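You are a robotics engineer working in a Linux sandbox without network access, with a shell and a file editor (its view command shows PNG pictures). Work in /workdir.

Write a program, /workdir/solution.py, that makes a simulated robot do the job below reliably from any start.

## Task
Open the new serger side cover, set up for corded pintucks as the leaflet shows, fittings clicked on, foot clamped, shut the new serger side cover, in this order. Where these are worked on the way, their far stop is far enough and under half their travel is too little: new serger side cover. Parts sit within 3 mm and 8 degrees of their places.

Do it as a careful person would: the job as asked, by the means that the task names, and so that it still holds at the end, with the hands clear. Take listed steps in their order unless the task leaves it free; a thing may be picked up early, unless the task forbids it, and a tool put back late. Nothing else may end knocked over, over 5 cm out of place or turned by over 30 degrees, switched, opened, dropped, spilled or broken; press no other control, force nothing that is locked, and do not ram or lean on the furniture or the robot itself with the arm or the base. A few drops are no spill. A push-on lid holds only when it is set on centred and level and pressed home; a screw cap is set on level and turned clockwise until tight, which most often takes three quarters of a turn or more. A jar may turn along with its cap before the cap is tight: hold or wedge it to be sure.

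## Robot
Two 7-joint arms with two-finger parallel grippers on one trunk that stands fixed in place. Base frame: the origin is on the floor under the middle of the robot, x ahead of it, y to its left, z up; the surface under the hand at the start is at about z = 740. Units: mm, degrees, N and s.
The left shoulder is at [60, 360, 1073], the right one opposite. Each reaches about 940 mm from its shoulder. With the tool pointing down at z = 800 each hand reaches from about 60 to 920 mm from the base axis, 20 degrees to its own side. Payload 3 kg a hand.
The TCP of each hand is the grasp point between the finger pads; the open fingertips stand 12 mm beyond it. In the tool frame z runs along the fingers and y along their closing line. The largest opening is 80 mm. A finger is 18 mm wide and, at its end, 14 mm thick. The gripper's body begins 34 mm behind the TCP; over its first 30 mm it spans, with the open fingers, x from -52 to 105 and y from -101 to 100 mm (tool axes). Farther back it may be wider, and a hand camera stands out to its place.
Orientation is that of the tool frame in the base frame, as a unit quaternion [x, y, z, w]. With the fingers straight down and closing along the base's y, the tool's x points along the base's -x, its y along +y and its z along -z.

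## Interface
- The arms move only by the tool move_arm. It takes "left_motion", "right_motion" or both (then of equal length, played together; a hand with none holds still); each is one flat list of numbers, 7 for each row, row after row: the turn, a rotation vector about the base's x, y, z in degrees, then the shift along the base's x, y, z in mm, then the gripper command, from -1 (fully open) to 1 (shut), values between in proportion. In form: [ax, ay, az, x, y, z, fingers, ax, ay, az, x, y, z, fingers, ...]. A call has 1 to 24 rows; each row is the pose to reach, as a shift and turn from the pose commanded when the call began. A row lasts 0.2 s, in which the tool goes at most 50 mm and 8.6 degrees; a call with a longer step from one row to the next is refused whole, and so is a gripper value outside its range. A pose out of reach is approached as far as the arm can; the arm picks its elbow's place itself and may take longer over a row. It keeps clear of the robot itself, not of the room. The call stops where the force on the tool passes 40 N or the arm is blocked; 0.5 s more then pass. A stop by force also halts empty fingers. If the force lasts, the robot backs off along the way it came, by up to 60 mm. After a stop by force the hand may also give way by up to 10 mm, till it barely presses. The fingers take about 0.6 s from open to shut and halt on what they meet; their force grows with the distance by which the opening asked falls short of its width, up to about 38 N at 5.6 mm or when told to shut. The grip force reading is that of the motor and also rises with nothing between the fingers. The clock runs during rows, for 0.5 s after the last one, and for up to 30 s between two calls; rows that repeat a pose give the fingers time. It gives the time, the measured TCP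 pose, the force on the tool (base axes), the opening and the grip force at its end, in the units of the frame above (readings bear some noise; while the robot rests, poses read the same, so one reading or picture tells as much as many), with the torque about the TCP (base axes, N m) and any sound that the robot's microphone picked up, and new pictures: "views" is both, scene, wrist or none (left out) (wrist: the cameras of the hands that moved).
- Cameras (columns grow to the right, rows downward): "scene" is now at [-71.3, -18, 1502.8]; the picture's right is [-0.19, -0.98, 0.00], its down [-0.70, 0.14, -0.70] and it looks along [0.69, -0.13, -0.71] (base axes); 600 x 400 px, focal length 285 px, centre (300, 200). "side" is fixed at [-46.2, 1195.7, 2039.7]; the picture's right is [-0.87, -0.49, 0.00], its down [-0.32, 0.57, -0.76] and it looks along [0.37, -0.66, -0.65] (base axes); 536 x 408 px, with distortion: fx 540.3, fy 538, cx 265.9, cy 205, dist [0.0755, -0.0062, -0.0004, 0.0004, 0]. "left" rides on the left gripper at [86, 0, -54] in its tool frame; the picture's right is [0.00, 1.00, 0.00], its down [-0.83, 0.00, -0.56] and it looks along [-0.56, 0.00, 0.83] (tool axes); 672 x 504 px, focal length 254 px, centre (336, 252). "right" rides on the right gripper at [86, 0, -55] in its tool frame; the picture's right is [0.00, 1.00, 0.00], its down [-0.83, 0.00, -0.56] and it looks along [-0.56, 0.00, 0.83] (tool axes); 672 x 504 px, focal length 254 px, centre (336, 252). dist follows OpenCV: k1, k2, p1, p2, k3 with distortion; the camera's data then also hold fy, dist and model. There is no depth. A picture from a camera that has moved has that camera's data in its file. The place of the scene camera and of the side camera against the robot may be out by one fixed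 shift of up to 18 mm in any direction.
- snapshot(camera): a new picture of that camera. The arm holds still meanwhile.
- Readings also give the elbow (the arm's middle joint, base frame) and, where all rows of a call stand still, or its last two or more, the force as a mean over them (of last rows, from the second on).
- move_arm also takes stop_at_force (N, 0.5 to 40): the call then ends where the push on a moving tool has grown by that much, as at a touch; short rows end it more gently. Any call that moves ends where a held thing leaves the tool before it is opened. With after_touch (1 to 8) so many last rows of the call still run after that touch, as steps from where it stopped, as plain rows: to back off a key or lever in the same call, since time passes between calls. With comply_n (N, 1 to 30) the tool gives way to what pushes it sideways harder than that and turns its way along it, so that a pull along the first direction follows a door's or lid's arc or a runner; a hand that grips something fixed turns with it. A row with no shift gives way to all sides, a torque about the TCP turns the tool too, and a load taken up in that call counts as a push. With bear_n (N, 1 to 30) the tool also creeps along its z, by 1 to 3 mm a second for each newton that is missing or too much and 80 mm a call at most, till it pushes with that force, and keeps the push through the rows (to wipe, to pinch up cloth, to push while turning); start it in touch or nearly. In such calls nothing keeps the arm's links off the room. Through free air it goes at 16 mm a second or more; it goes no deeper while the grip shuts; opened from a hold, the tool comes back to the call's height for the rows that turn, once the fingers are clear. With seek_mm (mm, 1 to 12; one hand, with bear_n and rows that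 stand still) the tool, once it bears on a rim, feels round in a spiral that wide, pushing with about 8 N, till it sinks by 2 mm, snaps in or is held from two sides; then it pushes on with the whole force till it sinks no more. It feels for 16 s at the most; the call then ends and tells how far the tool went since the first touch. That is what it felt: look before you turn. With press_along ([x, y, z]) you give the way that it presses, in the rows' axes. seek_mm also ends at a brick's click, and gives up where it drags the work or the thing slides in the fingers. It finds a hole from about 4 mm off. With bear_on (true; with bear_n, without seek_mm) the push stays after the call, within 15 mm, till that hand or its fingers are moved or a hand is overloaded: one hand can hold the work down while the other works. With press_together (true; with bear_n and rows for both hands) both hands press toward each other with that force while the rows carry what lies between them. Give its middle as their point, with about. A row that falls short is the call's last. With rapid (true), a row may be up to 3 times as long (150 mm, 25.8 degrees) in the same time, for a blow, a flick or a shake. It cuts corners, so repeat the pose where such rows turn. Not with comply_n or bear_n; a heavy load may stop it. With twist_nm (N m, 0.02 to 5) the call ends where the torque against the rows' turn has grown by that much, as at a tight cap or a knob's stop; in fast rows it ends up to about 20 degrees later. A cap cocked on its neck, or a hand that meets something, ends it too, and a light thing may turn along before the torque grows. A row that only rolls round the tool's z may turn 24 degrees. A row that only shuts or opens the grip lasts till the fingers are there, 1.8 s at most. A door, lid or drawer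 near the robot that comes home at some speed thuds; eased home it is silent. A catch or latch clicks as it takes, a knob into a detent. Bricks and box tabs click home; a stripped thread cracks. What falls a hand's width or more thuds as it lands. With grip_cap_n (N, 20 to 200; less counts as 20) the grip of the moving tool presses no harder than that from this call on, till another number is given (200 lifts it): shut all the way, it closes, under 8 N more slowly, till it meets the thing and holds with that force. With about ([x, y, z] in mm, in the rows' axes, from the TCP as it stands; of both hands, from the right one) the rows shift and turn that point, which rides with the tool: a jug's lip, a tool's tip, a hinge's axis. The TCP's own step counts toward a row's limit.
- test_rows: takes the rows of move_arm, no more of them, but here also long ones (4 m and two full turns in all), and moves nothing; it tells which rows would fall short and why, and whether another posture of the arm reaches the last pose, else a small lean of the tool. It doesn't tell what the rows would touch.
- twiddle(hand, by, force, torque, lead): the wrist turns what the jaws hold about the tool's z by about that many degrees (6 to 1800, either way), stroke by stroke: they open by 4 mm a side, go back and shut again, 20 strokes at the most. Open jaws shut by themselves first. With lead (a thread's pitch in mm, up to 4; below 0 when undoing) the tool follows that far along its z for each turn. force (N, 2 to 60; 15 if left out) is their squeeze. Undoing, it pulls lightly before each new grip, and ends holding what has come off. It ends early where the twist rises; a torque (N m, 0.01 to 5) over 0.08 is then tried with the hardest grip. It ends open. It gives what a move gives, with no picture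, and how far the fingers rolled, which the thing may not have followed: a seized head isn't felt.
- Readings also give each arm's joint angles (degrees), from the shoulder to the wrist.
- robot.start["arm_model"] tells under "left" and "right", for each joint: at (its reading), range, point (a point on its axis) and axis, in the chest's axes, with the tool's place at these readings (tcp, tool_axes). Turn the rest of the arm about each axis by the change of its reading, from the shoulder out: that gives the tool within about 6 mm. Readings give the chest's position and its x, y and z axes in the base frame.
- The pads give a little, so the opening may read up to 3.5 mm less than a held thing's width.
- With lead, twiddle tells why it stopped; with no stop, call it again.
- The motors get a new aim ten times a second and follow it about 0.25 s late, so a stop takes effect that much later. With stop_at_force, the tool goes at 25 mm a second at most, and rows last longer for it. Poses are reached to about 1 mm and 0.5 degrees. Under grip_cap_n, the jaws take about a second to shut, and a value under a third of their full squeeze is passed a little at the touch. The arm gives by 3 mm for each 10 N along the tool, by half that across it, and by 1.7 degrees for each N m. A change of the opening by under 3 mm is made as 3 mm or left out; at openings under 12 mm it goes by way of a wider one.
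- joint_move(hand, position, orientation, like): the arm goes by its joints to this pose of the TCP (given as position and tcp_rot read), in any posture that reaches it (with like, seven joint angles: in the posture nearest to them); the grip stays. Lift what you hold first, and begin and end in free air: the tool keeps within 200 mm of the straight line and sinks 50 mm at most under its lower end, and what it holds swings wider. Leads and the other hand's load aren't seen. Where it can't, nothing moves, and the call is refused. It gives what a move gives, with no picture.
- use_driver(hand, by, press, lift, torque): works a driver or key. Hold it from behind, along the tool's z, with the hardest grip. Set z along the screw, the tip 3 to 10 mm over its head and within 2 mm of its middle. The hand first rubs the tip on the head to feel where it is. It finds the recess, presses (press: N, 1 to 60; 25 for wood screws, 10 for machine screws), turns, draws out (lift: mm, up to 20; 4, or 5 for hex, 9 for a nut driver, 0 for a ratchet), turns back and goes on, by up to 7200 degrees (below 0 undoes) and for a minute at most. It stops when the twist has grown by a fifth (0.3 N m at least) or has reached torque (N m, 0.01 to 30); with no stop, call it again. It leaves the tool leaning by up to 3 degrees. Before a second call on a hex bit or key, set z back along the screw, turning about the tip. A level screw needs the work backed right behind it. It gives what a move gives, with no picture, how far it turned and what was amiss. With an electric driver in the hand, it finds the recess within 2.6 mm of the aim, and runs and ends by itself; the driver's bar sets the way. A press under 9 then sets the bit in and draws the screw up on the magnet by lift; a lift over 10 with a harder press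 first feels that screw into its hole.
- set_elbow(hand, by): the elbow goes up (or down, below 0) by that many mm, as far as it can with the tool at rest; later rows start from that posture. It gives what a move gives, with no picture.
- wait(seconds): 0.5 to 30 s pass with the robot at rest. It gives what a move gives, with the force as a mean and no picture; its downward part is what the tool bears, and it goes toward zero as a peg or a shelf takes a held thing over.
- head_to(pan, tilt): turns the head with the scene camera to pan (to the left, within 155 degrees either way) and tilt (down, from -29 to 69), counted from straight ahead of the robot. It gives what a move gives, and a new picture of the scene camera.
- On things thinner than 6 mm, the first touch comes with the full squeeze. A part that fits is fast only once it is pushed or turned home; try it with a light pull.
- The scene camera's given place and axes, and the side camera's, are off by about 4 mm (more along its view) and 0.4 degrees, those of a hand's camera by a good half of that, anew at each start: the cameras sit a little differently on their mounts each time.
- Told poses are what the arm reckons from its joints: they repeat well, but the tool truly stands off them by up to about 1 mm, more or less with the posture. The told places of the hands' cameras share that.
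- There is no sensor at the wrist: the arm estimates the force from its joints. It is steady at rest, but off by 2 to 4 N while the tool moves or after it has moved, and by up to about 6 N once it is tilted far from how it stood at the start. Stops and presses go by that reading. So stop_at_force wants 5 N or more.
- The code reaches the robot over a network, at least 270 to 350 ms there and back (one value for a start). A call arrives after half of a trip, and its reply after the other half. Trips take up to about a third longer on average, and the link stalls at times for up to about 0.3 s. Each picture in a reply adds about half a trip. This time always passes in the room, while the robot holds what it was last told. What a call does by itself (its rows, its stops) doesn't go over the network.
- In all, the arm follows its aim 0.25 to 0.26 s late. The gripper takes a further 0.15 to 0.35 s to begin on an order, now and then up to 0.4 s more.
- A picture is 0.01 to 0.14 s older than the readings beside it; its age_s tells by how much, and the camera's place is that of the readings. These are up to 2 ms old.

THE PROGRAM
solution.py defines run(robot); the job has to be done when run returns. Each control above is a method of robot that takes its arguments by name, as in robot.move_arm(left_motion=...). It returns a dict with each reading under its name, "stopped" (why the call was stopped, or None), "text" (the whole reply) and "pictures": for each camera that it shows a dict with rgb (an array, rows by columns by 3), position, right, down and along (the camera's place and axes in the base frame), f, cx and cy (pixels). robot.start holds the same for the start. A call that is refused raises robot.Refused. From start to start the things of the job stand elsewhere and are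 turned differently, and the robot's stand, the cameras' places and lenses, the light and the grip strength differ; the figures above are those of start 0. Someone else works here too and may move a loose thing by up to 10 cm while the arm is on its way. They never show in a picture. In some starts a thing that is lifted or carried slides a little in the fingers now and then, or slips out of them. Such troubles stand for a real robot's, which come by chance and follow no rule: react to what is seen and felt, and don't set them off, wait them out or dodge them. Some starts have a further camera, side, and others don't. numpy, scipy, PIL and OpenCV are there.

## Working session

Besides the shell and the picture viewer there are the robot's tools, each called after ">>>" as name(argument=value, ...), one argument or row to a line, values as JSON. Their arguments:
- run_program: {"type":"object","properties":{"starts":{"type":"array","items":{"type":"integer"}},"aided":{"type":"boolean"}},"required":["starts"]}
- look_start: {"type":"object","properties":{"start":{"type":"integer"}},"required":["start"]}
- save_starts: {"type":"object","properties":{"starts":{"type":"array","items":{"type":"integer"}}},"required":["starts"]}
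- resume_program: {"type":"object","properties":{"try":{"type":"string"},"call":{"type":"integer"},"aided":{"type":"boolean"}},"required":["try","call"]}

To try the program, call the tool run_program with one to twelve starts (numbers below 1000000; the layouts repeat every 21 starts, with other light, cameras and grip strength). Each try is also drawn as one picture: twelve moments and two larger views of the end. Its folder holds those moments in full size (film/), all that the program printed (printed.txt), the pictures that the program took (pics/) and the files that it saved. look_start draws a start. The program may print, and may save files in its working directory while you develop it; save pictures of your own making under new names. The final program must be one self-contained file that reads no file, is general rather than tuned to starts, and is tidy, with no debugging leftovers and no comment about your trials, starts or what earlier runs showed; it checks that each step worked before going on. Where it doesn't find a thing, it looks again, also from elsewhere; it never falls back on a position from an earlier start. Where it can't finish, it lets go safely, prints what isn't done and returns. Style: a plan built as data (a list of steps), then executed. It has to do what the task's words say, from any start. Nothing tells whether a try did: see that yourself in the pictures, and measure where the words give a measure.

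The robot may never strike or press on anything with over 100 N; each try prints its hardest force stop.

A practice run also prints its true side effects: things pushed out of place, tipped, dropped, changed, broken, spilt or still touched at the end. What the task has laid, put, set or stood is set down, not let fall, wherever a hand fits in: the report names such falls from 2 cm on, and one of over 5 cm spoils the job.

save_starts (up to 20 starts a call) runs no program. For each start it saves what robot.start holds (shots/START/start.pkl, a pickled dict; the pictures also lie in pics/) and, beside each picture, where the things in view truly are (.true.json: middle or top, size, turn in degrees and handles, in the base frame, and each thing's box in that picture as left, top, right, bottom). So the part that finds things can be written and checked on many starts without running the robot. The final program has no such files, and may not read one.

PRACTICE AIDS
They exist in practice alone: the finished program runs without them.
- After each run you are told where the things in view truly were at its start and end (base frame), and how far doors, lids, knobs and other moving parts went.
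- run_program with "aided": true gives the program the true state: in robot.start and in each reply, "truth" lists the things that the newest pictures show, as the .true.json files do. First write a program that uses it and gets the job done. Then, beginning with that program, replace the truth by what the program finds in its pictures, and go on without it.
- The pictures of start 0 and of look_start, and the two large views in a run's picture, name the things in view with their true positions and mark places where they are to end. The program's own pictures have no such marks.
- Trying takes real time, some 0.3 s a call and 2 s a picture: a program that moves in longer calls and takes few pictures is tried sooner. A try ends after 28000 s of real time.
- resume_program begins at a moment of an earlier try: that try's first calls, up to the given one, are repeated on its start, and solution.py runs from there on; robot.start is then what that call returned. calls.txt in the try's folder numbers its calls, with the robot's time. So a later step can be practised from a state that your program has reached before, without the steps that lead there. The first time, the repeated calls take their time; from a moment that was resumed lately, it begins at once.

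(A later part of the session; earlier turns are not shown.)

```bash
cd /workdir && cat src/e_eye.py src/f_fit.py src/f_mount.py
```

```text
# ---------------------------------------------------------------- seeing

COLOURS = {"red": (0.70, 0.25, 0.26), "orange": (0.52, 0.25, 0.09), "yellow": (0.56, 0.45, 0.11),
           "blue": (0.15, 0.30, 0.43), "purple": (0.17, 0.08, 0.25), "wood": (0.80, 0.63, 0.47)}
DARKEST = {"grey": 0.54, "black": 0.25}


class View:
    """A picture from a hand's camera."""

    def __init__(self, hand, picture):
        axes = np.array([picture[name] for name in ("right", "down", "along")], float).T
        self.hand, self.told = hand, Pose(hand.pose.at(HAND_CAMERA.p), Rotation.from_matrix(axes).as_matrix())
        self.pose, self.tool, self.gap = self.told @ hand.correction, hand.pose, hand.gap
        self.focal, self.centre = picture["f"], vec(picture["cx"], picture["cy"]) - 0.5
        self.raw = np.asarray(picture["rgb"], np.uint8)
        self.clear = self.uncovered(hand.gap)
        shown = self.raw[self.clear][::7].astype(np.float32)
        sums = shown.sum(1)
        self.white = np.median(shown[sums >= np.percentile(sums, 75)], axis=0)
        self.masks = {}

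    def uncovered(self, gap):
        """Where the hand's own fingers and body don't hide the room."""
        mask = np.ones(self.raw.shape[:2], np.uint8)
        pieces = [corners((-20, -40, -40), (21, 40, -33))]
        for side in (1, -1):
            pad = corners((-10, -1, -7), (10, 15, 13))
            shank = np.vstack([corners((-11, 4, -7), (11, 15, -5)), corners((-12, 10, -36), (12, 29, -30))])
            pieces += [(piece + (0, gap / 2, 0)) * (1, side, 1) for piece in (pad, shank)]
        for piece in pieces:
            local = HAND_CAMERA.local(piece)
            pixels = local[:, :2] / local[:, 2:] * self.focal + self.centre
            cv2.fillConvexPoly(mask, cv2.convexHull(pixels.round().astype(np.int32)), 0)
        mask[int(self.centre[1] + 0.8 * self.focal):] = 0
        return cv2.erode(mask, np.ones((5, 5), np.uint8), borderValue=0) > 0

    def project(self, points):
        """The pixels of points; those behind the camera fall far outside the picture."""
        local = self.pose.local(points)
        depth = local[..., 2:]
        return np.where(depth > 10, local[..., :2] / np.maximum(depth, 10) * self.focal + self.centre, -1e4)

    def rays(self, pixels):
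        flat = (np.asarray(pixels, float) - self.centre) / self.focal
        return unit(np.concatenate([flat, np.ones_like(flat[..., :1])], -1) @ self.pose.R.T)

    def at_height(self, pixels, z):
        rays = self.rays(pixels)
        return self.pose.p + rays * (z - self.pose.p[2]) / np.minimum(rays[..., 2:], -1e-3)

    def shows(self, pixels, mask=None):
        """Whether the pixels lie in the uncovered part of the picture, or in a mask."""
        rows, columns = self.clear.shape
        column, row = np.moveaxis(np.clip(pixels + 0.5, 0, (columns - 1, rows - 1)).astype(int), -1, 0)
        return (self.clear if mask is None else mask)[row, column]

    def tinted(self, colour, points):
        """Whether the picture has a colour where these points would be."""
        if colour not in self.masks:
            self.masks[colour] = looks(self.raw / self.white, colour) & self.clear
        return self.shows(self.project(points), self.masks[colour])

    def compare(self, earlier):
        """Marks as "new" what stands out in this view, but didn't in an earlier one from the same place."""
        def standing_out(rgb):
            rgb = cv2.GaussianBlur(np.float32(rgb), (0, 0), 0.8)
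            return np.abs(rgb - cv2.medianBlur(np.uint8(np.clip(rgb * 200, 0, 255)), 61) / 200).max(-1)
        pixels = np.moveaxis(np.indices(self.clear.shape)[::-1], 0, -1)
        before = earlier.colours(earlier.project(self.at_height(pixels, TABLE)))
        rise = standing_out(self.raw / self.white) - ndimage.maximum_filter(standing_out(before), 3)
        self.masks["new"] = (rise > 0.04) & self.clear

    def colours(self, pixels):
        """The colours at rows of pixels, as shares of white."""
        return cv2.remap(self.raw, np.float32(pixels), None, cv2.INTER_LINEAR) / self.white


def strength(rgb, colour):
    """How much of a colour there is: about 1 on it and 0 beside it, in proportion where they mix."""
    if colour in DARKEST:
        return rgb.mean(-1) * -1.6
    chroma = vec(*COLOURS[colour]) - np.mean(COLOURS[colour])
    return rgb @ (chroma / (chroma @ chroma))


def looks(rgb, colour, leeway=1.0):
    """Which of the colours could be this one, in any light or shade."""
    hsv = cv2.cvtColor(np.float32(rgb).reshape(1, -1, 3), cv2.COLOR_RGB2HSV).reshape(rgb.shape)
    hue, saturation, value = np.moveaxis(hsv, -1, 0)
    if colour in DARKEST:
        return (value < DARKEST[colour] * leeway) & (saturation * value < 0.08 * leeway)
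    own_hue, own_saturation, _ = cv2.cvtColor(np.float32([[COLOURS[colour]]]), cv2.COLOR_RGB2HSV)[0, 0]
    spread = 12 if own_hue < 60 or colour == "red" else 30
    return ((np.abs(wrapped(hue - own_hue)) < spread * leeway) & (saturation * value > 0.05 / leeway) &
            (saturation > 0.5 * own_saturation / leeway ** 2) & (saturation < 1.55 * own_saturation * leeway))


# ---------------------------------------------------------------- fitting shapes to pictures

def depth_in(polygon, pixels):
    """How far inside a convex outline the pixels lie."""
    along = unit(np.roll(polygon, -1, 0) - polygon)
    return ((pixels[:, None] - polygon) * (along[:, ::-1] * (-1, 1))).sum(-1).min(1)


class Shape:
    """How a thing looks: convex pieces (colour, corners), the upper ones last, and straight edges.

    The colour "any" stands for an outline of either contrast; a piece without a colour only hides others.
    """

    def __init__(self, pieces=(), edges=()):
        self.pieces = [(colour, np.array(points, float)) for colour, points in pieces]
        self.edges = np.array(edges, float).reshape(-1, 2, 3)
        self.corners = np.vstack([points for _, points in self.pieces] or [self.edges[:, 0]])
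        self.middle = (self.corners.min(0) + self.corners.max(0)) / 2

    def outline(self, view, pose):
        """For each piece: its colour, points on the outline, and the way out in the picture."""
        hulls = []
        eye = pose.local(view.pose.p)
        for colour, points in self.pieces if eye[2] > self.middle[2] else self.pieces[::-1]:
            pixels = view.project(pose.at(points))
            if pixels.min() < -5e3:
                return
            order = cv2.convexHull(np.float32(pixels), returnPoints=False)[:, 0]
            edge_on = np.ptp(points[:, 2]) == 0 and unit(eye - points[0])[2] < 0.2
            if len(order) > 2 and not edge_on:
                hulls.append((colour, points[order], pixels[order]))
        for k, (colour, points, _) in enumerate(hulls):
            if colour:
                spots, normals = self.along(view, pose, points, np.roll(points, -1, 0))
                pixels, free = view.project(pose.at(spots)), np.ones(len(spots), bool)
                for j, (other, _, polygon) in enumerate(hulls):
                    if j > k or j < k and other == colour:
                        free &= depth_in(polygon, pixels + normals) < -0.3
                yield colour, spots[free], normals[free]
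        if len(self.edges):
            yield ("any", *self.along(view, pose, self.edges[:, 0], self.edges[:, 1]))

    @staticmethod
    def along(view, pose, a, b):
        """Evenly spaced points on the lines from a to b, with the lines' normals in the picture."""
        runs = view.project(pose.at(b)) - view.project(pose.at(a))
        lengths = np.linalg.norm(runs, axis=1)
        lengths[lengths > 2000] = 0
        ends = np.cumsum(lengths)
        count = int(np.clip(ends[-1] / 2, 12, 240)) if ends[-1] > 6 else 0
        at = (np.arange(count) + 0.5) / max(count, 1) * ends[-1]
        line = np.searchsorted(ends, at)
        share = 1 - (ends[line] - at) / lengths[line]
        return a[line] + (b - a)[line] * share[:, None], unit(runs[line])[:, ::-1] * (1, -1)


def edges_near(view, colour, pixels, normals, reach):
    """How far along each normal the edge of a colour lies, and whether there is a clear one."""
    steps = np.arange(-reach - 2, reach + 2.1, 0.5)
    rgb = view.colours(pixels[:, None] + normals[:, None] * steps[:, None])
    if colour == "any":
        amount = rgb.mean(-1)
        drop = np.abs(amount[:, :-4] - amount[:, 4:]) / (amount.mean(1, keepdims=True) + 0.03)
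    else:
        amount = strength(rgb, colour)
        drop = amount[:, :-4] - amount[:, 4:]
    steps, each = steps[2:-2], np.arange(len(pixels))
    peaks = np.where(drop >= ndimage.maximum_filter1d(drop, 3, axis=1), drop, 0)
    best = 2 + np.argmax((np.minimum(peaks, 0.3 + 0.3 * peaks) * (1 - 0.4 * (steps / reach) ** 2))[:, 2:-2], 1)
    window = np.stack([drop[each, best + k] for k in range(-2, 3)], 1)
    weights = np.maximum(window - 0.6 * window[:, 2:3], 1e-6)
    clear = peaks[each, best] > 0.09
    if colour != "any":
        clear &= looks(rgb[each, best - 1], colour, 1.5)
    return steps[best] + weights @ np.arange(-1, 1.1, 0.5) / weights.sum(1), clear


def fit(views, shape, pose, leeway, axes=np.eye(3), reaches=(6, 3, 2, 1.5)):
    """Moves a shape onto its outline in the views.

    The leeway says how far it may shift along, and turn about, each of the axes. Returns the pose
    and, for each view that should show it, the share of the outline that was found.
    """
    leeway, start, x = vec(*leeway), pose, np.zeros(6)

    def moved(by):
        return Pose(start.p + axes @ (by * leeway)[:3], from_vector(axes @ (by * leeway)[3:]) @ start.R)
    for reach in reaches:
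        pose, nudged = moved(x), [moved(x + 1e-3 * e) for e in np.eye(6)]
        slopes, offsets, shares = [np.empty((0, 6))], [np.empty(0)], []
        for view in views:
            found = shown = whole = 0
            for colour, spots, normals in shape.outline(view, pose):
                pixels = view.project(pose.at(spots))
                seen = view.shows(pixels + 2 * normals) & view.shows(pixels - 2 * normals)
                whole += len(seen)
                if seen.any():
                    spots, normals, pixels = spots[seen], normals[seen], pixels[seen]
                    zoom = max(1.0, 0.55 * view.focal / view.pose.local(pose.at(spots))[:, 2].mean())
                    offset, clear = edges_near(view, colour, pixels, normals, reach * zoom)
                    slope = np.stack([((view.project(p.at(spots)) - pixels) * normals).sum(1) for p in nudged], 1)
                    slopes.append(slope[clear] * 1e3)
                    offsets.append(offset[clear])
                    found, shown = found + (clear & (np.abs(offset) < 1.2 * zoom)).sum(), shown + len(clear)
            if shown > 0.3 * whole:
                shares.append(found / shown)
        slope, offset, step = np.vstack(slopes), np.concatenate(offsets), np.zeros(6)
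        for scale in (reach, reach / 2, reach / 4, reach / 4):
            weighted = slope.T / (1 + ((offset - slope @ step) / scale) ** 2)
            step = np.linalg.solve(weighted @ slope + np.eye(6), weighted @ offset - x)
        x = x + step
    return moved(x), shares


def support(shares):
    """One figure for how well a fit held: other things may hide the shape in half of the views."""
    return float(np.mean(sorted(shares)[len(shares) // 2:])) if shares else 0.0


def best_fit(views, shape, starts, leeway, **options):
    """The best of the fits from several starts: (support, pose)."""
    pose, shares = max((fit(views, shape, start, leeway, **options) for start in starts),
                       key=lambda pair: sum(pair[1]) / (len(pair[1]) + 0.2))
    return support(shares), pose


def end_of_rod(view, top, end):
    """The pixel where a plain rod ends, going down it from a point toward and past the point where it should end."""
    a, b = view.project([top, end])
    line = a + np.arange(0, np.linalg.norm(b - a) + 40, 0.5)[:, None] * unit(b - a)
    line = line[view.shows(line)]
    strip = view.colours(line[:, None] + np.outer(np.arange(-2, 3), unit(b - a)[::-1] * (1, -1)))
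    change = np.abs(strip[6:] - strip[:-6]).mean((1, 2))
    marked = np.flatnonzero(change > max(0.04, 3 * np.median(change[:60]))) if len(change) > 60 else []
    return line[3 + marked[0] + np.argmax(change[marked[0]:][:7])] if len(marked) else None


def agreement(views, colour, points, places):
    """How well the views show a colour on a piece, and others round it, with the piece shifted to each of the places."""
    middle, radius = points.mean(0), np.linalg.norm((points - points.mean(0))[:, :2], axis=1).max()
    inner = middle + 0.6 * (points[::len(points) // 8 + 1] - middle)
    outer = rings((1.2 * radius + 4, points[:, 2].min()), count=6) + middle * (1, 1, 0)
    total, weights = np.zeros(len(places)), np.full(len(places), 0.25 * len(views))
    for view in views:
        seen = np.flatnonzero(view.shows(view.project(places + middle)))
        inside, outside = (view.tinted(colour, places[seen, None] + probes).mean(1) for probes in (inner, outer))
        total[seen] += inside - outside
        weights[seen] += 1
    return total / weights


def likely(views, shape, attitudes, places, count):
    """For those of the places where a shape's colours, or something new, show best: the likeliest poses there."""
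    compared = [view for view in views if "new" in view.masks]
    signs = [(views, colour, points) for colour, points in shape.pieces if colour not in (None, "any")]
    signs = [(compared, "new", points) for colour, points in shape.pieces[:2] if colour and compared] + signs
    if not signs:
        return []
    anchor = signs[0][2].mean(0)
    attitudes = [attitude.shifted(-attitude.at(anchor) * (1, 1, 0)) for attitude in attitudes]
    places = places[sum(view.tinted(colour, places + attitudes[0].at(anchor)) * 1
                        for some, colour, _ in signs for view in some) > (len(views) > 3)]
    scores = np.array([np.mean([agreement(some, colour, attitude.at(points), places) for some, colour, points in signs], 0)
                       for attitude in attitudes])
    groups, size = [], np.clip(np.ptp(shape.corners, axis=0).max() / 2, 22, 40)
    while len(groups) < count and scores.max(initial=0) > 0.04:
        near = np.linalg.norm(places - places[np.argmax(scores.max(0))], axis=1) < size
        tops = scores[:, near].max(1)
        groups.append([attitudes[k].shifted(np.average(places[near], 0, np.maximum(scores[k, near] - 0.6 * tops[k], 0)))
                       for k in np.argsort(-tops)[:12] if tops[k] > 0.3 * tops.max()])
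        scores[:, near] = 0
    return groups


def unhidden(eye, point, solids, margin=0.0):
    sight = np.linspace(eye, point, 40)[:-1]
    return clearance(solids, np.c_[sight, 0 * sight[:, 0]]) > margin


def in_sight(view, point, solids, margin=0.0):
    """Whether a point is in the picture, with none of the solids before it."""
    return view.shows(view.project(point)) and unhidden(view.pose.p, point, solids, margin)


def search(views, shape, groups, leeway, solids):
    """The best fit of a shape from each group of poses: (support, pose), the best first."""
    found = []
    for poses in groups:
        middle = poses[0].at(shape.middle)
        near = sorted((view for view in views if in_sight(view, middle + 10 * Z, solids)),
                      key=lambda view: np.linalg.norm(view.pose.p - middle))[:6]
        if len(poses) > 1 and any(np.linalg.norm(view.pose.p - middle) < 250 for view in near):
            poses = [spun(pose, yaw, pose.at(shape.middle)) for pose in poses for yaw in (-10, 0, 10)]
        found.append(best_fit(near, shape, poses, leeway, reaches=(8, 5, 3, 2, 1.5)))
    return sorted(found, key=lambda pair: -pair[0])


# ---------------------------------------------------------------- how the cameras sit on the hands

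PAD_EDGES = np.array([[(9, 1, 8.8), (9, 8, 8.8)], [(9, 9.35, 7), (9, 9.35, -4)],
                      [(7, 9.35, -5.15), (-7, 9.35, -5.15)], [(-9, 1, -5.85), (-9, 8, -5.85)]])


def matches(views):
    """Pixels that show the same spots, for each pair of views that share enough of them."""
    sift, matcher = cv2.SIFT_create(1500, contrastThreshold=0.015, enable_precise_upscale=True), cv2.BFMatcher()
    features, found = [], []
    for view in views:
        spots, codes = sift.detectAndCompute(cv2.cvtColor(view.raw, cv2.COLOR_RGB2GRAY), np.uint8(view.clear))
        if len(spots) > 8:
            features.append((view, np.array([spot.pt for spot in spots]), codes))
    for (a, spots_a, codes_a), (b, spots_b, codes_b) in itertools.combinations(features, 2):
        pairs = np.array([(best.queryIdx, best.trainIdx) for best, second in matcher.knnMatch(codes_a, codes_b, k=2)
                          if best.distance < 0.75 * second.distance], int).reshape(-1, 2)
        here, there = spots_a[pairs[:, 0]], spots_b[pairs[:, 1]]
        near = np.abs(passing(a, here, b, there)) < 4
        if near.sum() >= 6 and np.linalg.norm(a.pose.p - b.pose.p) > 25:
            found.append((a, here[near], b, there[near]))
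    return found


def passing(a, here, b, there):
    """By how many pixels the rays of two views miss each other."""
    base, rays_a, rays_b = b.pose.p - a.pose.p, a.rays(here), b.rays(there)
    spread = np.sum(np.cross(base, rays_a) ** 2 + np.cross(base, rays_b) ** 2, 1)
    return a.focal * np.cross(rays_a, rays_b) @ base / np.sqrt(spread + 1e-9)


def shift_by_fingers(hand, views):
    """Where the camera sits, going by the edges of the open fingers' pads in its views."""
    own = [view for view in views if view.hand is hand]
    still = copy.copy(own[0])
    still.raw, still.clear = np.uint8(np.median([view.raw for view in own], axis=0)), np.ones_like(still.clear)
    still.pose = HAND_CAMERA @ hand.correction
    pad = PAD_EDGES + (0, still.gap / 2, 0)
    seen, shares = fit([still], Shape(edges=np.vstack([pad, pad * (1, -1, 1)])), Pose((0, 0, 0)), (5, 5, 5, 0, 0, 0),
                       reaches=(8, 4, 2, 2))
    return hand.correction.p - seen.p @ HAND_CAMERA.R if support(shares) > 0.6 else None


def calibrate(hands, views):
    """Finds how each camera sits on its hand. Returns the matches that it went by."""
    found, shifts = matches(views), [None] * len(hands)

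    def misses(x):
        for hand, shift, six in zip(hands, shifts, x.reshape(-1, 6)):
            hand.correction = Pose(six[:3] if shift is None else shift, from_vector(six[3:] / 10))
        for view in views:
            view.pose = view.told @ view.hand.correction
        return np.concatenate([x * 0.1] + [passing(*match) for match in found])
    x = np.zeros(6 * len(hands))
    for _ in range(2):
        x = least_squares(misses, x, loss="cauchy", f_scale=0.3).x
        misses(x)
        shifts = [shift_by_fingers(hand, views) for hand in hands]
    misses(x)
    return found
```

```bash
cd /workdir && cat src/h_bench.py
```

```text
# ---------------------------------------------------------------- what stands where

REACH = (vec(150, -1100), vec(1150, 900))
SURE = 0.62


def around(centre, radius, spacing):
    places = grid(centre[:2] - radius, centre[:2] + radius, spacing).reshape(-1, 3)
    return places[np.linalg.norm((places - centre)[:, :2], axis=1) <= radius]


def crossings(found):
    """The points in the room that matched pixels show."""
    points = [np.empty((0, 3))]
    for a, here, b, there in found:
        rays_a, rays_b = a.rays(here), b.rays(there)
        across = np.cross(rays_a, rays_b)
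        good = (np.abs(passing(a, here, b, there)) < 0.6) & (np.linalg.norm(across, axis=1) > 0.15)
        depths = np.sum(np.cross(b.pose.p - a.pose.p, rays_b) * across, 1) / (np.sum(across ** 2, 1) + 1e-9)
        points.append((a.pose.p + rays_a * depths[:, None])[good & (depths > 0)])
    return np.vstack(points)


class Bench:
    """The serger, its parts and all else on the table, as last seen."""

    def __init__(self):
        kinds = {"guide": GUIDE, "foot": FOOT, "reel": REEL, "cap": CAP, "bar": BAR, "stand": STAND,
                 **{f"holder {k}": HOLDER for k in (1, 2, 3)},
                 **{f"{colour} cone": cone_kind(colour) for colour in ("orange", "yellow", "blue")}}
        self.parts = {name: Part(name, kind) for name, kind in kinds.items()}
        self.serger, self.plate, self.cover, self.clutter, self.bare = None, None, 0.0, [], None

    def cover_frame(self, angle):
        return self.serger @ Pose(HINGE, turn(X, -angle))

    def things(self):
        """The solids of everything, by name."""
        things = {"table": [Block((*REACH[0], TABLE - 40), (*REACH[1], TABLE))], "clutter": self.clutter}
        if self.serger:
            things.update({name: [solid.moved(self.serger)] for name, solid in SERGER_BODY.items()})
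            things.update({name: [solid.moved(self.cover_frame(self.cover))] for name, solid in COVER_BODY.items()})
        return {**things, **{name: part.solids() for name, part in self.parts.items() if part.pose}}

    def solids(self, *without):
        return [solid for name, solids in self.things().items() if name not in without for solid in solids]

    def named(self, *names):
        return [solid for name, solids in self.things().items() if name in names for solid in solids]

    def lacking(self, parts):
        other = copy.copy(self)
        other.parts = {name: part for name, part in self.parts.items() if part not in parts}
        return other

    def spot_of(self, part):
        height = part.located().pose.p[2]
        if part.kind is BAR and part.pose.upright:
            return Spot(part.pose, ("mast",), 0) if height > DECK else Spot(part.pose, ("stand", "table"), 75)
        return Spot(part.pose, ("table",), 160) if height < BED - 5 else Spot(part.pose, ("bed",), 12)

    def seat(self, pin, height):
        """The spot on one of the pins, over whatever is on it already."""
        pose = self.serger @ level(*PINS[pin], height)
        below = [name for name, part in self.parts.items()
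                 if not part.loose and np.linalg.norm((part.pose.p - pose.p)[:2]) < 10]
        return Spot(pose, (f"pin {pin}", "deck", *below), PIN_TOP + 10 - height)

    def free_places(self, low, high, wanted, avoid=()):
        """Places on bare table between two corners, the free ones near the wanted one first."""
        places = grid(low, high, 20).reshape(-1, 3) + TABLE * Z
        points = self.serger.at(places)
        bare = ndimage.map_coordinates(self.bare, (points[:, :2] - REACH[0]).T / 10, order=1)
        room = clearance([*self.solids("table"), *avoid], np.c_[points + 30 * Z, 0 * bare][:, None], 110.0)
        scores = np.minimum(3 * bare, room) - 0.1 * np.linalg.norm(places[:, :2] - wanted, axis=1)
        return points[np.argsort(-scores)][:12]

    def find_serger(self, views):
        """From its red label, with its front turned any way toward the robot."""
        label, rough = Shape([LABEL]), Shape([LABEL], SERGER.edges)
        for pose, in likely(views, label, [level(0, 0, 0)], grid(*REACH, 5).reshape(-1, 3), 8):
            starts = [spun(pose, yaw, pose.at(label.middle)) for yaw in range(-72, 73, 8)]
            _, pose = best_fit(views, rough, starts, (10, 10, 0, 0, 0, 5), reaches=(10, 6, 3))
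            pose, shares = fit(views, SERGER, pose, (5, 5, 0, 0, 0, 2))
            if support(shares) > SURE:
                self.serger = pose
                return

    def sightings(self, kind, views, places, turns, heights, count=6):
        """Where a kind of part seems to rest over the places, in these turns: (support, pose), the best first."""
        found, machine = [], self.named(*SERGER_BODY, *COVER_BODY)
        for R, height in itertools.product(turns, heights):
            ledges = self.named("deck") if height > BED else self.named("bed", "cover top")
            raised = clearance(ledges, np.c_[places + (np.clip(height, BED, DECK) - 4) * Z, 0 * places[:, 0]][:, None]) < 0
            attitudes = kind.attitudes(R, height)
            groups = likely(views, kind.shape, attitudes, places[raised == (height >= BED)], count)
            found += search(views, kind.shape, groups, kind.leeway(attitudes[0]), machine)
        return sorted(found, key=lambda pair: -pair[0] - 0.04 * pair[1].upright)

    def find(self, part, views, places, fallen=False):
        """Looks for a part over the places, where no other one is known to be. True if it is there."""
        kind, upright = part.kind, [np.eye(3)]
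        if kind is BAR and not fallen:
            return any(self.fit_bar(views, stand, (0, 180)) for _, stand in self.sightings(STAND, views, places, upright, [TABLE], 10))
        found = self.sightings(kind, views, places, upright * (kind is not BAR), kind.heights)
        if fallen:
            found += self.sightings(kind, views, places, kind.falls, [TABLE], 4)
            found += self.sightings(kind, views, places, upright * (kind is not BAR) + kind.falls, [BED, DECK], 2)
        others = [other.middle() for other in self.parts.values() if other.pose and other is not part]
        for score, pose in sorted(found, key=lambda pair: -pair[0] - 0.04 * pair[1].upright):
            if score > SURE and all(np.linalg.norm(pose.at(kind.shape.middle) - other) > 20 for other in others):
                part.pose = pose
                return True
        return False

    def fit_bar(self, views, stand, yaws):
        """The bar leans toward its long arm in the wooden stand, its arms along the stand's length."""
        near = [stand.shifted(by) for by in (0 * Z, *rings((5, 0), (10, 0), count=5))]
        stands, stand = best_fit(views, STAND.shape, near, STAND.leeway(stand), reaches=(5, 3, 2, 1.5))
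        starts = [stand @ level(0, 0, 10, yaw) @ Pose((0, 0, 0), turn(Y, 0.5)) for yaw in yaws]
        score, pose = best_fit(views, BAR_IN_STAND, starts, (0.1, 0.1, 0.1, 0.1, 0.1, 3), reaches=(6, 4, 3, 2, 2))
        if min(stands, score) > SURE:
            self.parts["bar"].pose, self.parts["stand"].pose = pose, stand
        return min(stands, score) > SURE

    def find_all(self, views):
        """Looks for whatever hasn't been found yet. Returns the names of what is still missing."""
        if self.serger is None:
            self.find_serger(views)
        if self.serger is None:
            return ["serger"]
        guide = self.parts["guide"]
        for part in self.parts.values():
            areas = [(self.serger.at((0, -200, 0)), radius, 5) for radius in (560, 800)]
            if part.kind is FOOT:
                areas = [(guide.pose.p, radius, 2.5) for radius in (80, 180) if guide.pose]
            if part.pose is None and part.kind is not STAND:
                any(self.find(part, views, around(*area)) for area in areas)
        return [name for name, part in self.parts.items() if part.pose is None]

    def lies_open(self, part, view):
        """Whether a view should show the part, if it is still where it was."""
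        points = part.pose.at(part.kind.shape.corners)
        return (view.shows(view.project(points)).mean() > 0.85 and np.linalg.norm(view.pose.p - part.pose.p) < 450 and
                in_sight(view, points.mean(0), self.solids(part.name, "table", "stand", "clutter"), 6))

    def measure(self, part, views, reaches=(12, 6, 3, 2, 2)):
        """Fits a part anew where it was last seen. False if it isn't there."""
        if part.kind is BAR and self.spot_of(part).ground[0] == "stand":
            stand = self.parts["stand"].pose
            return self.fit_bar(views, stand, [part.pose.yaw - stand.yaw])
        leeway = (0.5, 0.5, 1, 0.5, 0.5, 5) if part.kind is BAR and part.pose.upright else part.kind.leeway(part.pose)
        pose, shares = fit(views, part.kind.shape, part.pose, leeway, reaches=reaches)
        if support(shares) > SURE:
            part.pose = pose
        return support(shares) > SURE

    def review(self, view):
        """Follows up the loose parts that a view no longer shows in their places. Returns their names."""
        moved = []
        for part in self.parts.values():
            if part.loose and part.pose and part.kind.is_round and self.lies_open(part, view):
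                before, (colour, points) = part.pose, part.kind.shape.pieces[0]
                if view.tinted(colour, before.at(0.8 * points + 0.2 * points.mean(0))).mean() < 0.45:
                    if not (self.measure(part, [view]) or self.find(part, [view], around(before.p, 130, 4))):
                        part.pose = None
                    if part.pose and np.linalg.norm(part.pose.p - before.p) < 6:
                        part.pose = before
                    else:
                        moved.append(part.name)
        return moved

    def find_plate(self, view):
        """Notes the serger's frame as one close view of the needle plate shows it."""
        frame, shares = fit([view], PLATE, self.serger, (2, 2, 1, 0, 0, 0.5), reaches=(5, 3, 2, 1.5))
        self.plate = frame if support(shares) > SURE else self.serger

    def map_clutter(self, views, found):
        """Maps what else stands on the table: by where no bare top is seen, and by matched pixels."""
        cells, known = grid(*REACH, 10), self.solids("table", "clutter")
        levels = TABLE + np.arange(0, 230, 12.0)
        points = cells[:, :, None] + levels[:, None] * Z
        bare, filled = np.zeros((2, *points.shape[:-1]))
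        for view in views:
            free = np.uint8(view.clear)
            for solid in known:
                pixels = view.project(solid.corners())
                if pixels.min() > -5e3:
                    cv2.fillConvexPoly(free, cv2.convexHull(np.int32(pixels)), 0)
            rgb = view.raw / view.white
            plain = (rgb.min(-1) > 0.45) & (np.ptp(rgb, axis=-1) < 0.2 * rgb.max(-1))
            pixels = view.project(points)
            bare += view.shows(pixels, plain & (free > 0))
            filled += view.shows(pixels, ~plain & (free > 0))
        table = ndimage.binary_opening((bare[..., 0] >= 2) & (bare[..., 0] > 2 * filled[..., 0]), iterations=2)
        hidden = bare[..., 0] + filled[..., 0] < 2
        top = ndimage.binary_fill_holes(ndimage.binary_closing(table | hidden, iterations=4))
        stacked = np.cumprod((filled >= 2) & (filled > 2.5 * bare), -1).sum(-1) * ndimage.binary_erosion(top)
        heights = ndimage.grey_dilation(np.where(stacked > 3, TABLE + 12.0 * stacked, 0), 3)
        spots = crossings(found)
        spots = spots[(spots[:, 2] > TABLE + 25) & (spots[:, 2] < MAST_TOP) &
                      ((spots[:, :2] > REACH[0]) & (spots[:, :2] < REACH[1])).all(1)]
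        spots = spots[clearance(known, np.c_[spots, 0 * spots[:, 0]][:, None]) > 20]
        spots = spots[cKDTree(spots).query_ball_point(spots, 30, return_length=True) >= 6]
        printed = np.zeros_like(heights)
        np.maximum.at(printed, tuple(np.int32((spots[:, :2] - REACH[0]) / 10 + 0.5).T), spots[:, 2] + 25)
        disc = np.linalg.norm(grid((-3, -3), (3, 3), 1), axis=-1) < 3.3
        beside_known = clearance(known, np.dstack([cells + (TABLE + 20) * Z, 0 * heights])[..., None, :], 60.0) < 50
        heights = np.maximum(heights * ~beside_known, ndimage.grey_dilation(printed, footprint=disc))
        self.clutter, self.bare = [Relief(cells, heights)], ndimage.distance_transform_edt(table, 10)
```

```bash
cd /workdir && cat t_tmp.py; cat t_choose.py; cat t_state.py; cat ed.py; cat mk.sh; cat dev.py | head -40; cat lg.sh
```

```text
from t_drop import *
import time
def cloud(views,centre,known,thr):
    cells=(around(centre,420,5)[:,None]+np.arange(TABLE+4,1300,5.)[:,None]*Z).reshape(-1,3)
    votes=np.zeros(len(cells),np.int8)
    for v in views:
        m=np.uint8(v.masks['new'])
        for solid in known:
            px=v.project(solid.corners())
            if px.min()>-5e3: cv2.fillConvexPoly(m,cv2.convexHull(np.int32(px)),0)
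        votes+=v.shows(v.project(cells),m>0)
    return cells[votes>=thr],votes
def tees(points,count=4):
    rng=np.random.default_rng(0);a,b,c=points[rng.integers(len(points),size=(3,20000))]
    along=(b-a)/(np.linalg.norm(b-a,axis=1,keepdims=True)+1e-9)
    joint=a+along*np.sum((c-a)*along,1,keepdims=True)
    stem=np.linalg.norm(joint-c,axis=1)
    ok=(stem>50)&(stem<180)&(np.linalg.norm(b-a,axis=1)>70)&(np.maximum(np.linalg.norm(a-joint,axis=1),np.linalg.norm(b-joint,axis=1))<175)
    along,joint,up=along[ok],joint[ok],unit((joint-c)[ok])
    pts=np.concatenate([joint[:,None]+along[:,None]*np.linspace(-85,165,18)[:,None],joint[:,None]-up[:,None]*np.linspace(15,170,12)[:,None]],1)
    sc=np.maximum(1-cKDTree(points).query(pts,distance_upper_bound=10)[0]/10,0).mean(1)
    return [(sc[k],placed(np.c_[along[k],np.cross(up[k],along[k]),up[k]],joint[k],(0,0,174))) for k in np.argsort(-sc)[:count]],ok.sum()
ims=[]
for run in ('035_start1','038_start3','042_start13'):
    rig,V,F,s=load(run);b=Bench();b.serger=F;known=[]
    old=[V[n] for n in V.ns[:11]];far=[V[n] for n in V.ns[-11:]]
    if run[:3]=='042': far=cases(13)[3];centre=F.at((0,-700,0))
    else:
        centre=F.at((100,-380,0));b.cover=55
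        for n,k,h in (('orange cone',0,953),('yellow cone',1,953),('blue cone',2,953),('holder 1',0,949),('holder 2',1,949),('holder 3',2,949),('reel',3,949),('cap',3,985)): b.parts[n].pose=F@level(*PINS[k],h)
        known=b.named(*b.parts,*COVER_BODY)
    for v in far: v.compare(min(old,key=lambda o:np.linalg.norm(o.pose.p-v.pose.p)))
    for thr in (3,4):
        t=time.time();pts,votes=cloud(far,centre,known,thr);T,n=tees(pts,8)
        near=[v for v in far if v.shows(v.project(T[0][1].at((0,0,150))))]
        sc,q=best_fit(near,BAR.shape,[p for _,p in T],(5,5,5,3,3,3),reaches=(6,4,3,2,1.5))
        print(run,thr,np.bincount(votes)[2:],n,[round(a,2) for a,_ in T[:3]],round(sc,2),F.local(q.at((0,0,174))).round(),q.R[2].round(2),f'{time.time()-t:.0f}s')
    for v in sorted(near,key=lambda v:np.linalg.norm(v.pose.p-q.p))[:3]:
        im=overlay(v,BAR.shape,q,140,1.5) if 0 else overlay(v,BAR.shape,q,110,2);ims.append(im)
sheet(ims,3)
from t_fit import *
import time,built
def bench_of(s):
    b=Bench();b.serger=true_frame(s);n={'holder':0,'cone':0}
    f=f'v/bench_{s}.pkl'
    if os.path.exists(f): o=pickle.load(open(f,'rb'));b.clutter,b.bare=o.clutter,o.bare;T=[(k,p.pose) for k,p in o.parts.items() if 'cone' in k]
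    else:
        b.bare=np.full(grid(*REACH,10).shape[:2],100.);b.bare[:int((b.serger.p[0]-165-REACH[0][0])/10)+3]=0;T=None
    for k,p in truth(s):
        if k=='holder': n[k]+=1;k=f'holder {n[k]}'
        if k=='cone': n[k]+=1;k=('orange','yellow','blue')[n[k]-1]+' cone'
        b.parts[k].pose=p
        if k=='stand': b.parts['bar'].pose=p.shifted(10*Z)
    for k,p in T or []: b.parts[k].pose=p
    return b
H=('holder 1','holder 2','holder 3')
JOBS=[(H,1,DECK),(H,0,DECK),(H,2,DECK),(('yellow cone',),1,DECK+4),(('orange cone',),0,DECK+4),(('blue cone',),2,DECK+4),(('reel',),3,DECK),(('cap',),3,DECK+36),(('bar',),None,None)]
if __name__=='__main__':
  for s in map(int,sys.argv[1:]):
    rig=Rig(Fake(s));b=bench_of(s);b.cover=55;line=[];t0=time.time()
    for names,pin,h in JOBS:
      for rep in range(5):
        parts=[b.parts[n] for n in names if b.parts[n].loose]
        tgt=b.seat(pin,h) if h else Spot(b.serger@level(*MAST,MAST_TOP-35),('mast',),47)
        try: part,legs=Chooser(b,(rig.right,rig.left)).next_move(parts,tgt)
        except Trouble as t: line.append(f'!!{names[0][:3]}{pin}');part=parts[0];legs=[]
        if legs: line.append(f"{'ASIDE-'*(part not in parts)}{part.name[:3]}{pin if h else ''}:"+'+'.join(f"{a.hand.side[0].upper()}{tilt_of(a.pose.R):.0f}({a.score:.0f}{'s'*(len(a.loaded)>1)},{c.score:.0f}){'^%d'%c.spot.short if c.spot.short else ''}" for a,c in legs).replace('(12,12)',''))
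        if part in parts: part.pose,part.loose=tgt.pose,False;break
        part.pose=legs[-1][1].spot.pose
    print(s,' '.join(line),f'{time.time()-t0:.0f}s',flush=True)
"""job=state('041_start12',30): offline job from a saved state"""
import sys,os,glob
sys.path.insert(0,'/workdir');os.chdir('/workdir')
from t_run import *
import built,pickle,zlib,base64
def state(run,n):
    s=int(run.split('start')[1]);st=pickle.loads(zlib.decompress(base64.b64decode(open(f'runs/{run}/state_{n}.b64').read())))
    j=Job(Fake(s%21))
    def un(x):
        if type(x) is tuple and x and type(x[0]) is str and x[0] in('POSE','PART','HAND'): return Pose(*x[1:]) if x[0]=='POSE' else j.parts[x[1]] if x[0]=='PART' else getattr(j,x[1])
        if isinstance(x,dict): return {k:un(v) for k,v in x.items()}
        if type(x) in (list,tuple): return type(x)(un(v) for v in x)
        return x
    vars(j.bench).update(un(st['bench']));j.bench.bare=None if st['bare'] is None else st['bare']*1.0
    if len(st['heights']): j.bench.clutter=[Relief(grid(*REACH,10),st['heights']*1.0)];j.bench.clutter[0].heights=st['heights']
    for k,v in st['parts'].items(): vars(j.parts[k]).update(un(v))
    for h in (j.left,j.right):
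        h.correction=un(st['hands'][h.side]['correction']);h.pose=h.aim=h.home;h.joints=h.rest
    return j
def worst(b,balls,*without):
    return sorted((round(float(clearance(v,balls,60.)),1),k) for k,v in b.things().items() if k not in without and v)[:3]
def sub(f,a,b):
    f='/workdir/'+(f if f.endswith('.py') else [x for x in __import__('glob').glob('/workdir/src/'+f+'*')][0][9:])
    s=open(f).read();assert s.count(a)==1,(f,s.count(a),a);open(f,'w').write(s.replace(a,b))
def between(f,a,b,new):
    """replace from the start of a up to (not including) b"""
    f='/workdir/'+(f if f.endswith('.py') else [x for x in __import__('glob').glob('/workdir/src/'+f+'*')][0][9:])
    s=open(f).read();assert s.count(a)==1,(f,s.count(a),a);i=s.index(a);j=s.index(b,i+1) if b else len(s);open(f,'w').write(s[:i]+new+s[j:])
#!/bin/bash
cd /workdir; if [ "$1" = final ]; then cat src/*.py > solution.py; else cat src/*.py devtail.py > solution.py; fi; python -m py_compile solution.py && python -m pyflakes solution.py 2>/dev/null | head; wc -l solution.py
import sys,glob,pickle,json
sys.path.insert(0,'/workdir')
def source(): return ''.join(open(f).read() for f in sorted(glob.glob('/workdir/src/*.py')))
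import os
if open('/workdir/built.py').read()!=source():
    open(f'/workdir/built.{os.getpid()}','w').write(source());os.replace(f'/workdir/built.{os.getpid()}','/workdir/built.py')
from built import *
class Fake:
    class Refused(Exception):pass
    def __init__(s,n): s.start=pickle.load(open(f'/workdir/shots/{n}/start.pkl','rb'))
def things(s):
    th={}
    for f in sorted(glob.glob(f'/workdir/shots/{s}/pics/*.true.json')):
        for t in json.load(open(f))['things']: th.setdefault((t['name'],tuple(t['centre'])),t)
    return list(th.values())
def true_frame(s):
    p=[t for t in things(s) if 'side cover' in t['name']][0]['pivot'];return level(p[0],p[1],0,20)
import os
from PIL import Image
def picture(png):
    c=json.load(open(png[:-4]+'.json'));c['rgb']=np.array(Image.open(png).convert('RGB'));return c
def load_view(rig,png,gap=80,tool=None):
    h=rig.left if png.endswith('left.png') else rig.right
    c=picture(png);h.gap=gap
    cam=Pose(c['position'],Rotation.from_matrix(np.array([c[n] for n in ('right','down','along')]).T).as_matrix())
    h.pose=tool or cam@HAND_CAMERA.inverse()
    v=View(h,c);v.name=os.path.basename(png)[:-4];return v
def survey_views(run,n=12):
    s=int(run.split('start')[1]);rig=Rig(Fake(s%21))
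    fs=sorted(glob.glob(f'/workdir/runs/{run}/pics/*_left.png')+glob.glob(f'/workdir/runs/{run}/pics/*_right.png'))[:n]
    P=pickle.load(open(f'/workdir/runs/{run}/poses.pkl','rb'))
    return rig,[load_view(rig,f,p[3],Pose(p[1],p[2])) for f,p in zip(fs[2:],P)],s%21
def show(c): return np.round(np.r_[c.p,rotation_vector(c.R)],2)
def tilt_of(R): return math.degrees(math.atan2(-R[2, 0], -R[2, 2]))
Hand.azimuth=lambda self,R: self.middle + wrapped(heading(R[:, 1]) - 90.0 - self.middle)
#!/bin/bash
# lg.sh RUN START [from] [to] : dev log between call numbers
awk -v a=${3:-0} -v b=${4:-99999} '{n=substr($1,2)+0; if($1!~/^\[/||(n>=a&&n<=b))print}' /workdir/runs/$1_start$2/log.txt | grep -v "ROUTE\|grip (" | uniq | awk '{k=$3 $4; if($3=="plan"&&k==p){c++; if(c>1)next} else c=0; p=k; print}' | cut -c1-${W:-180} | head -${N:-70}
```

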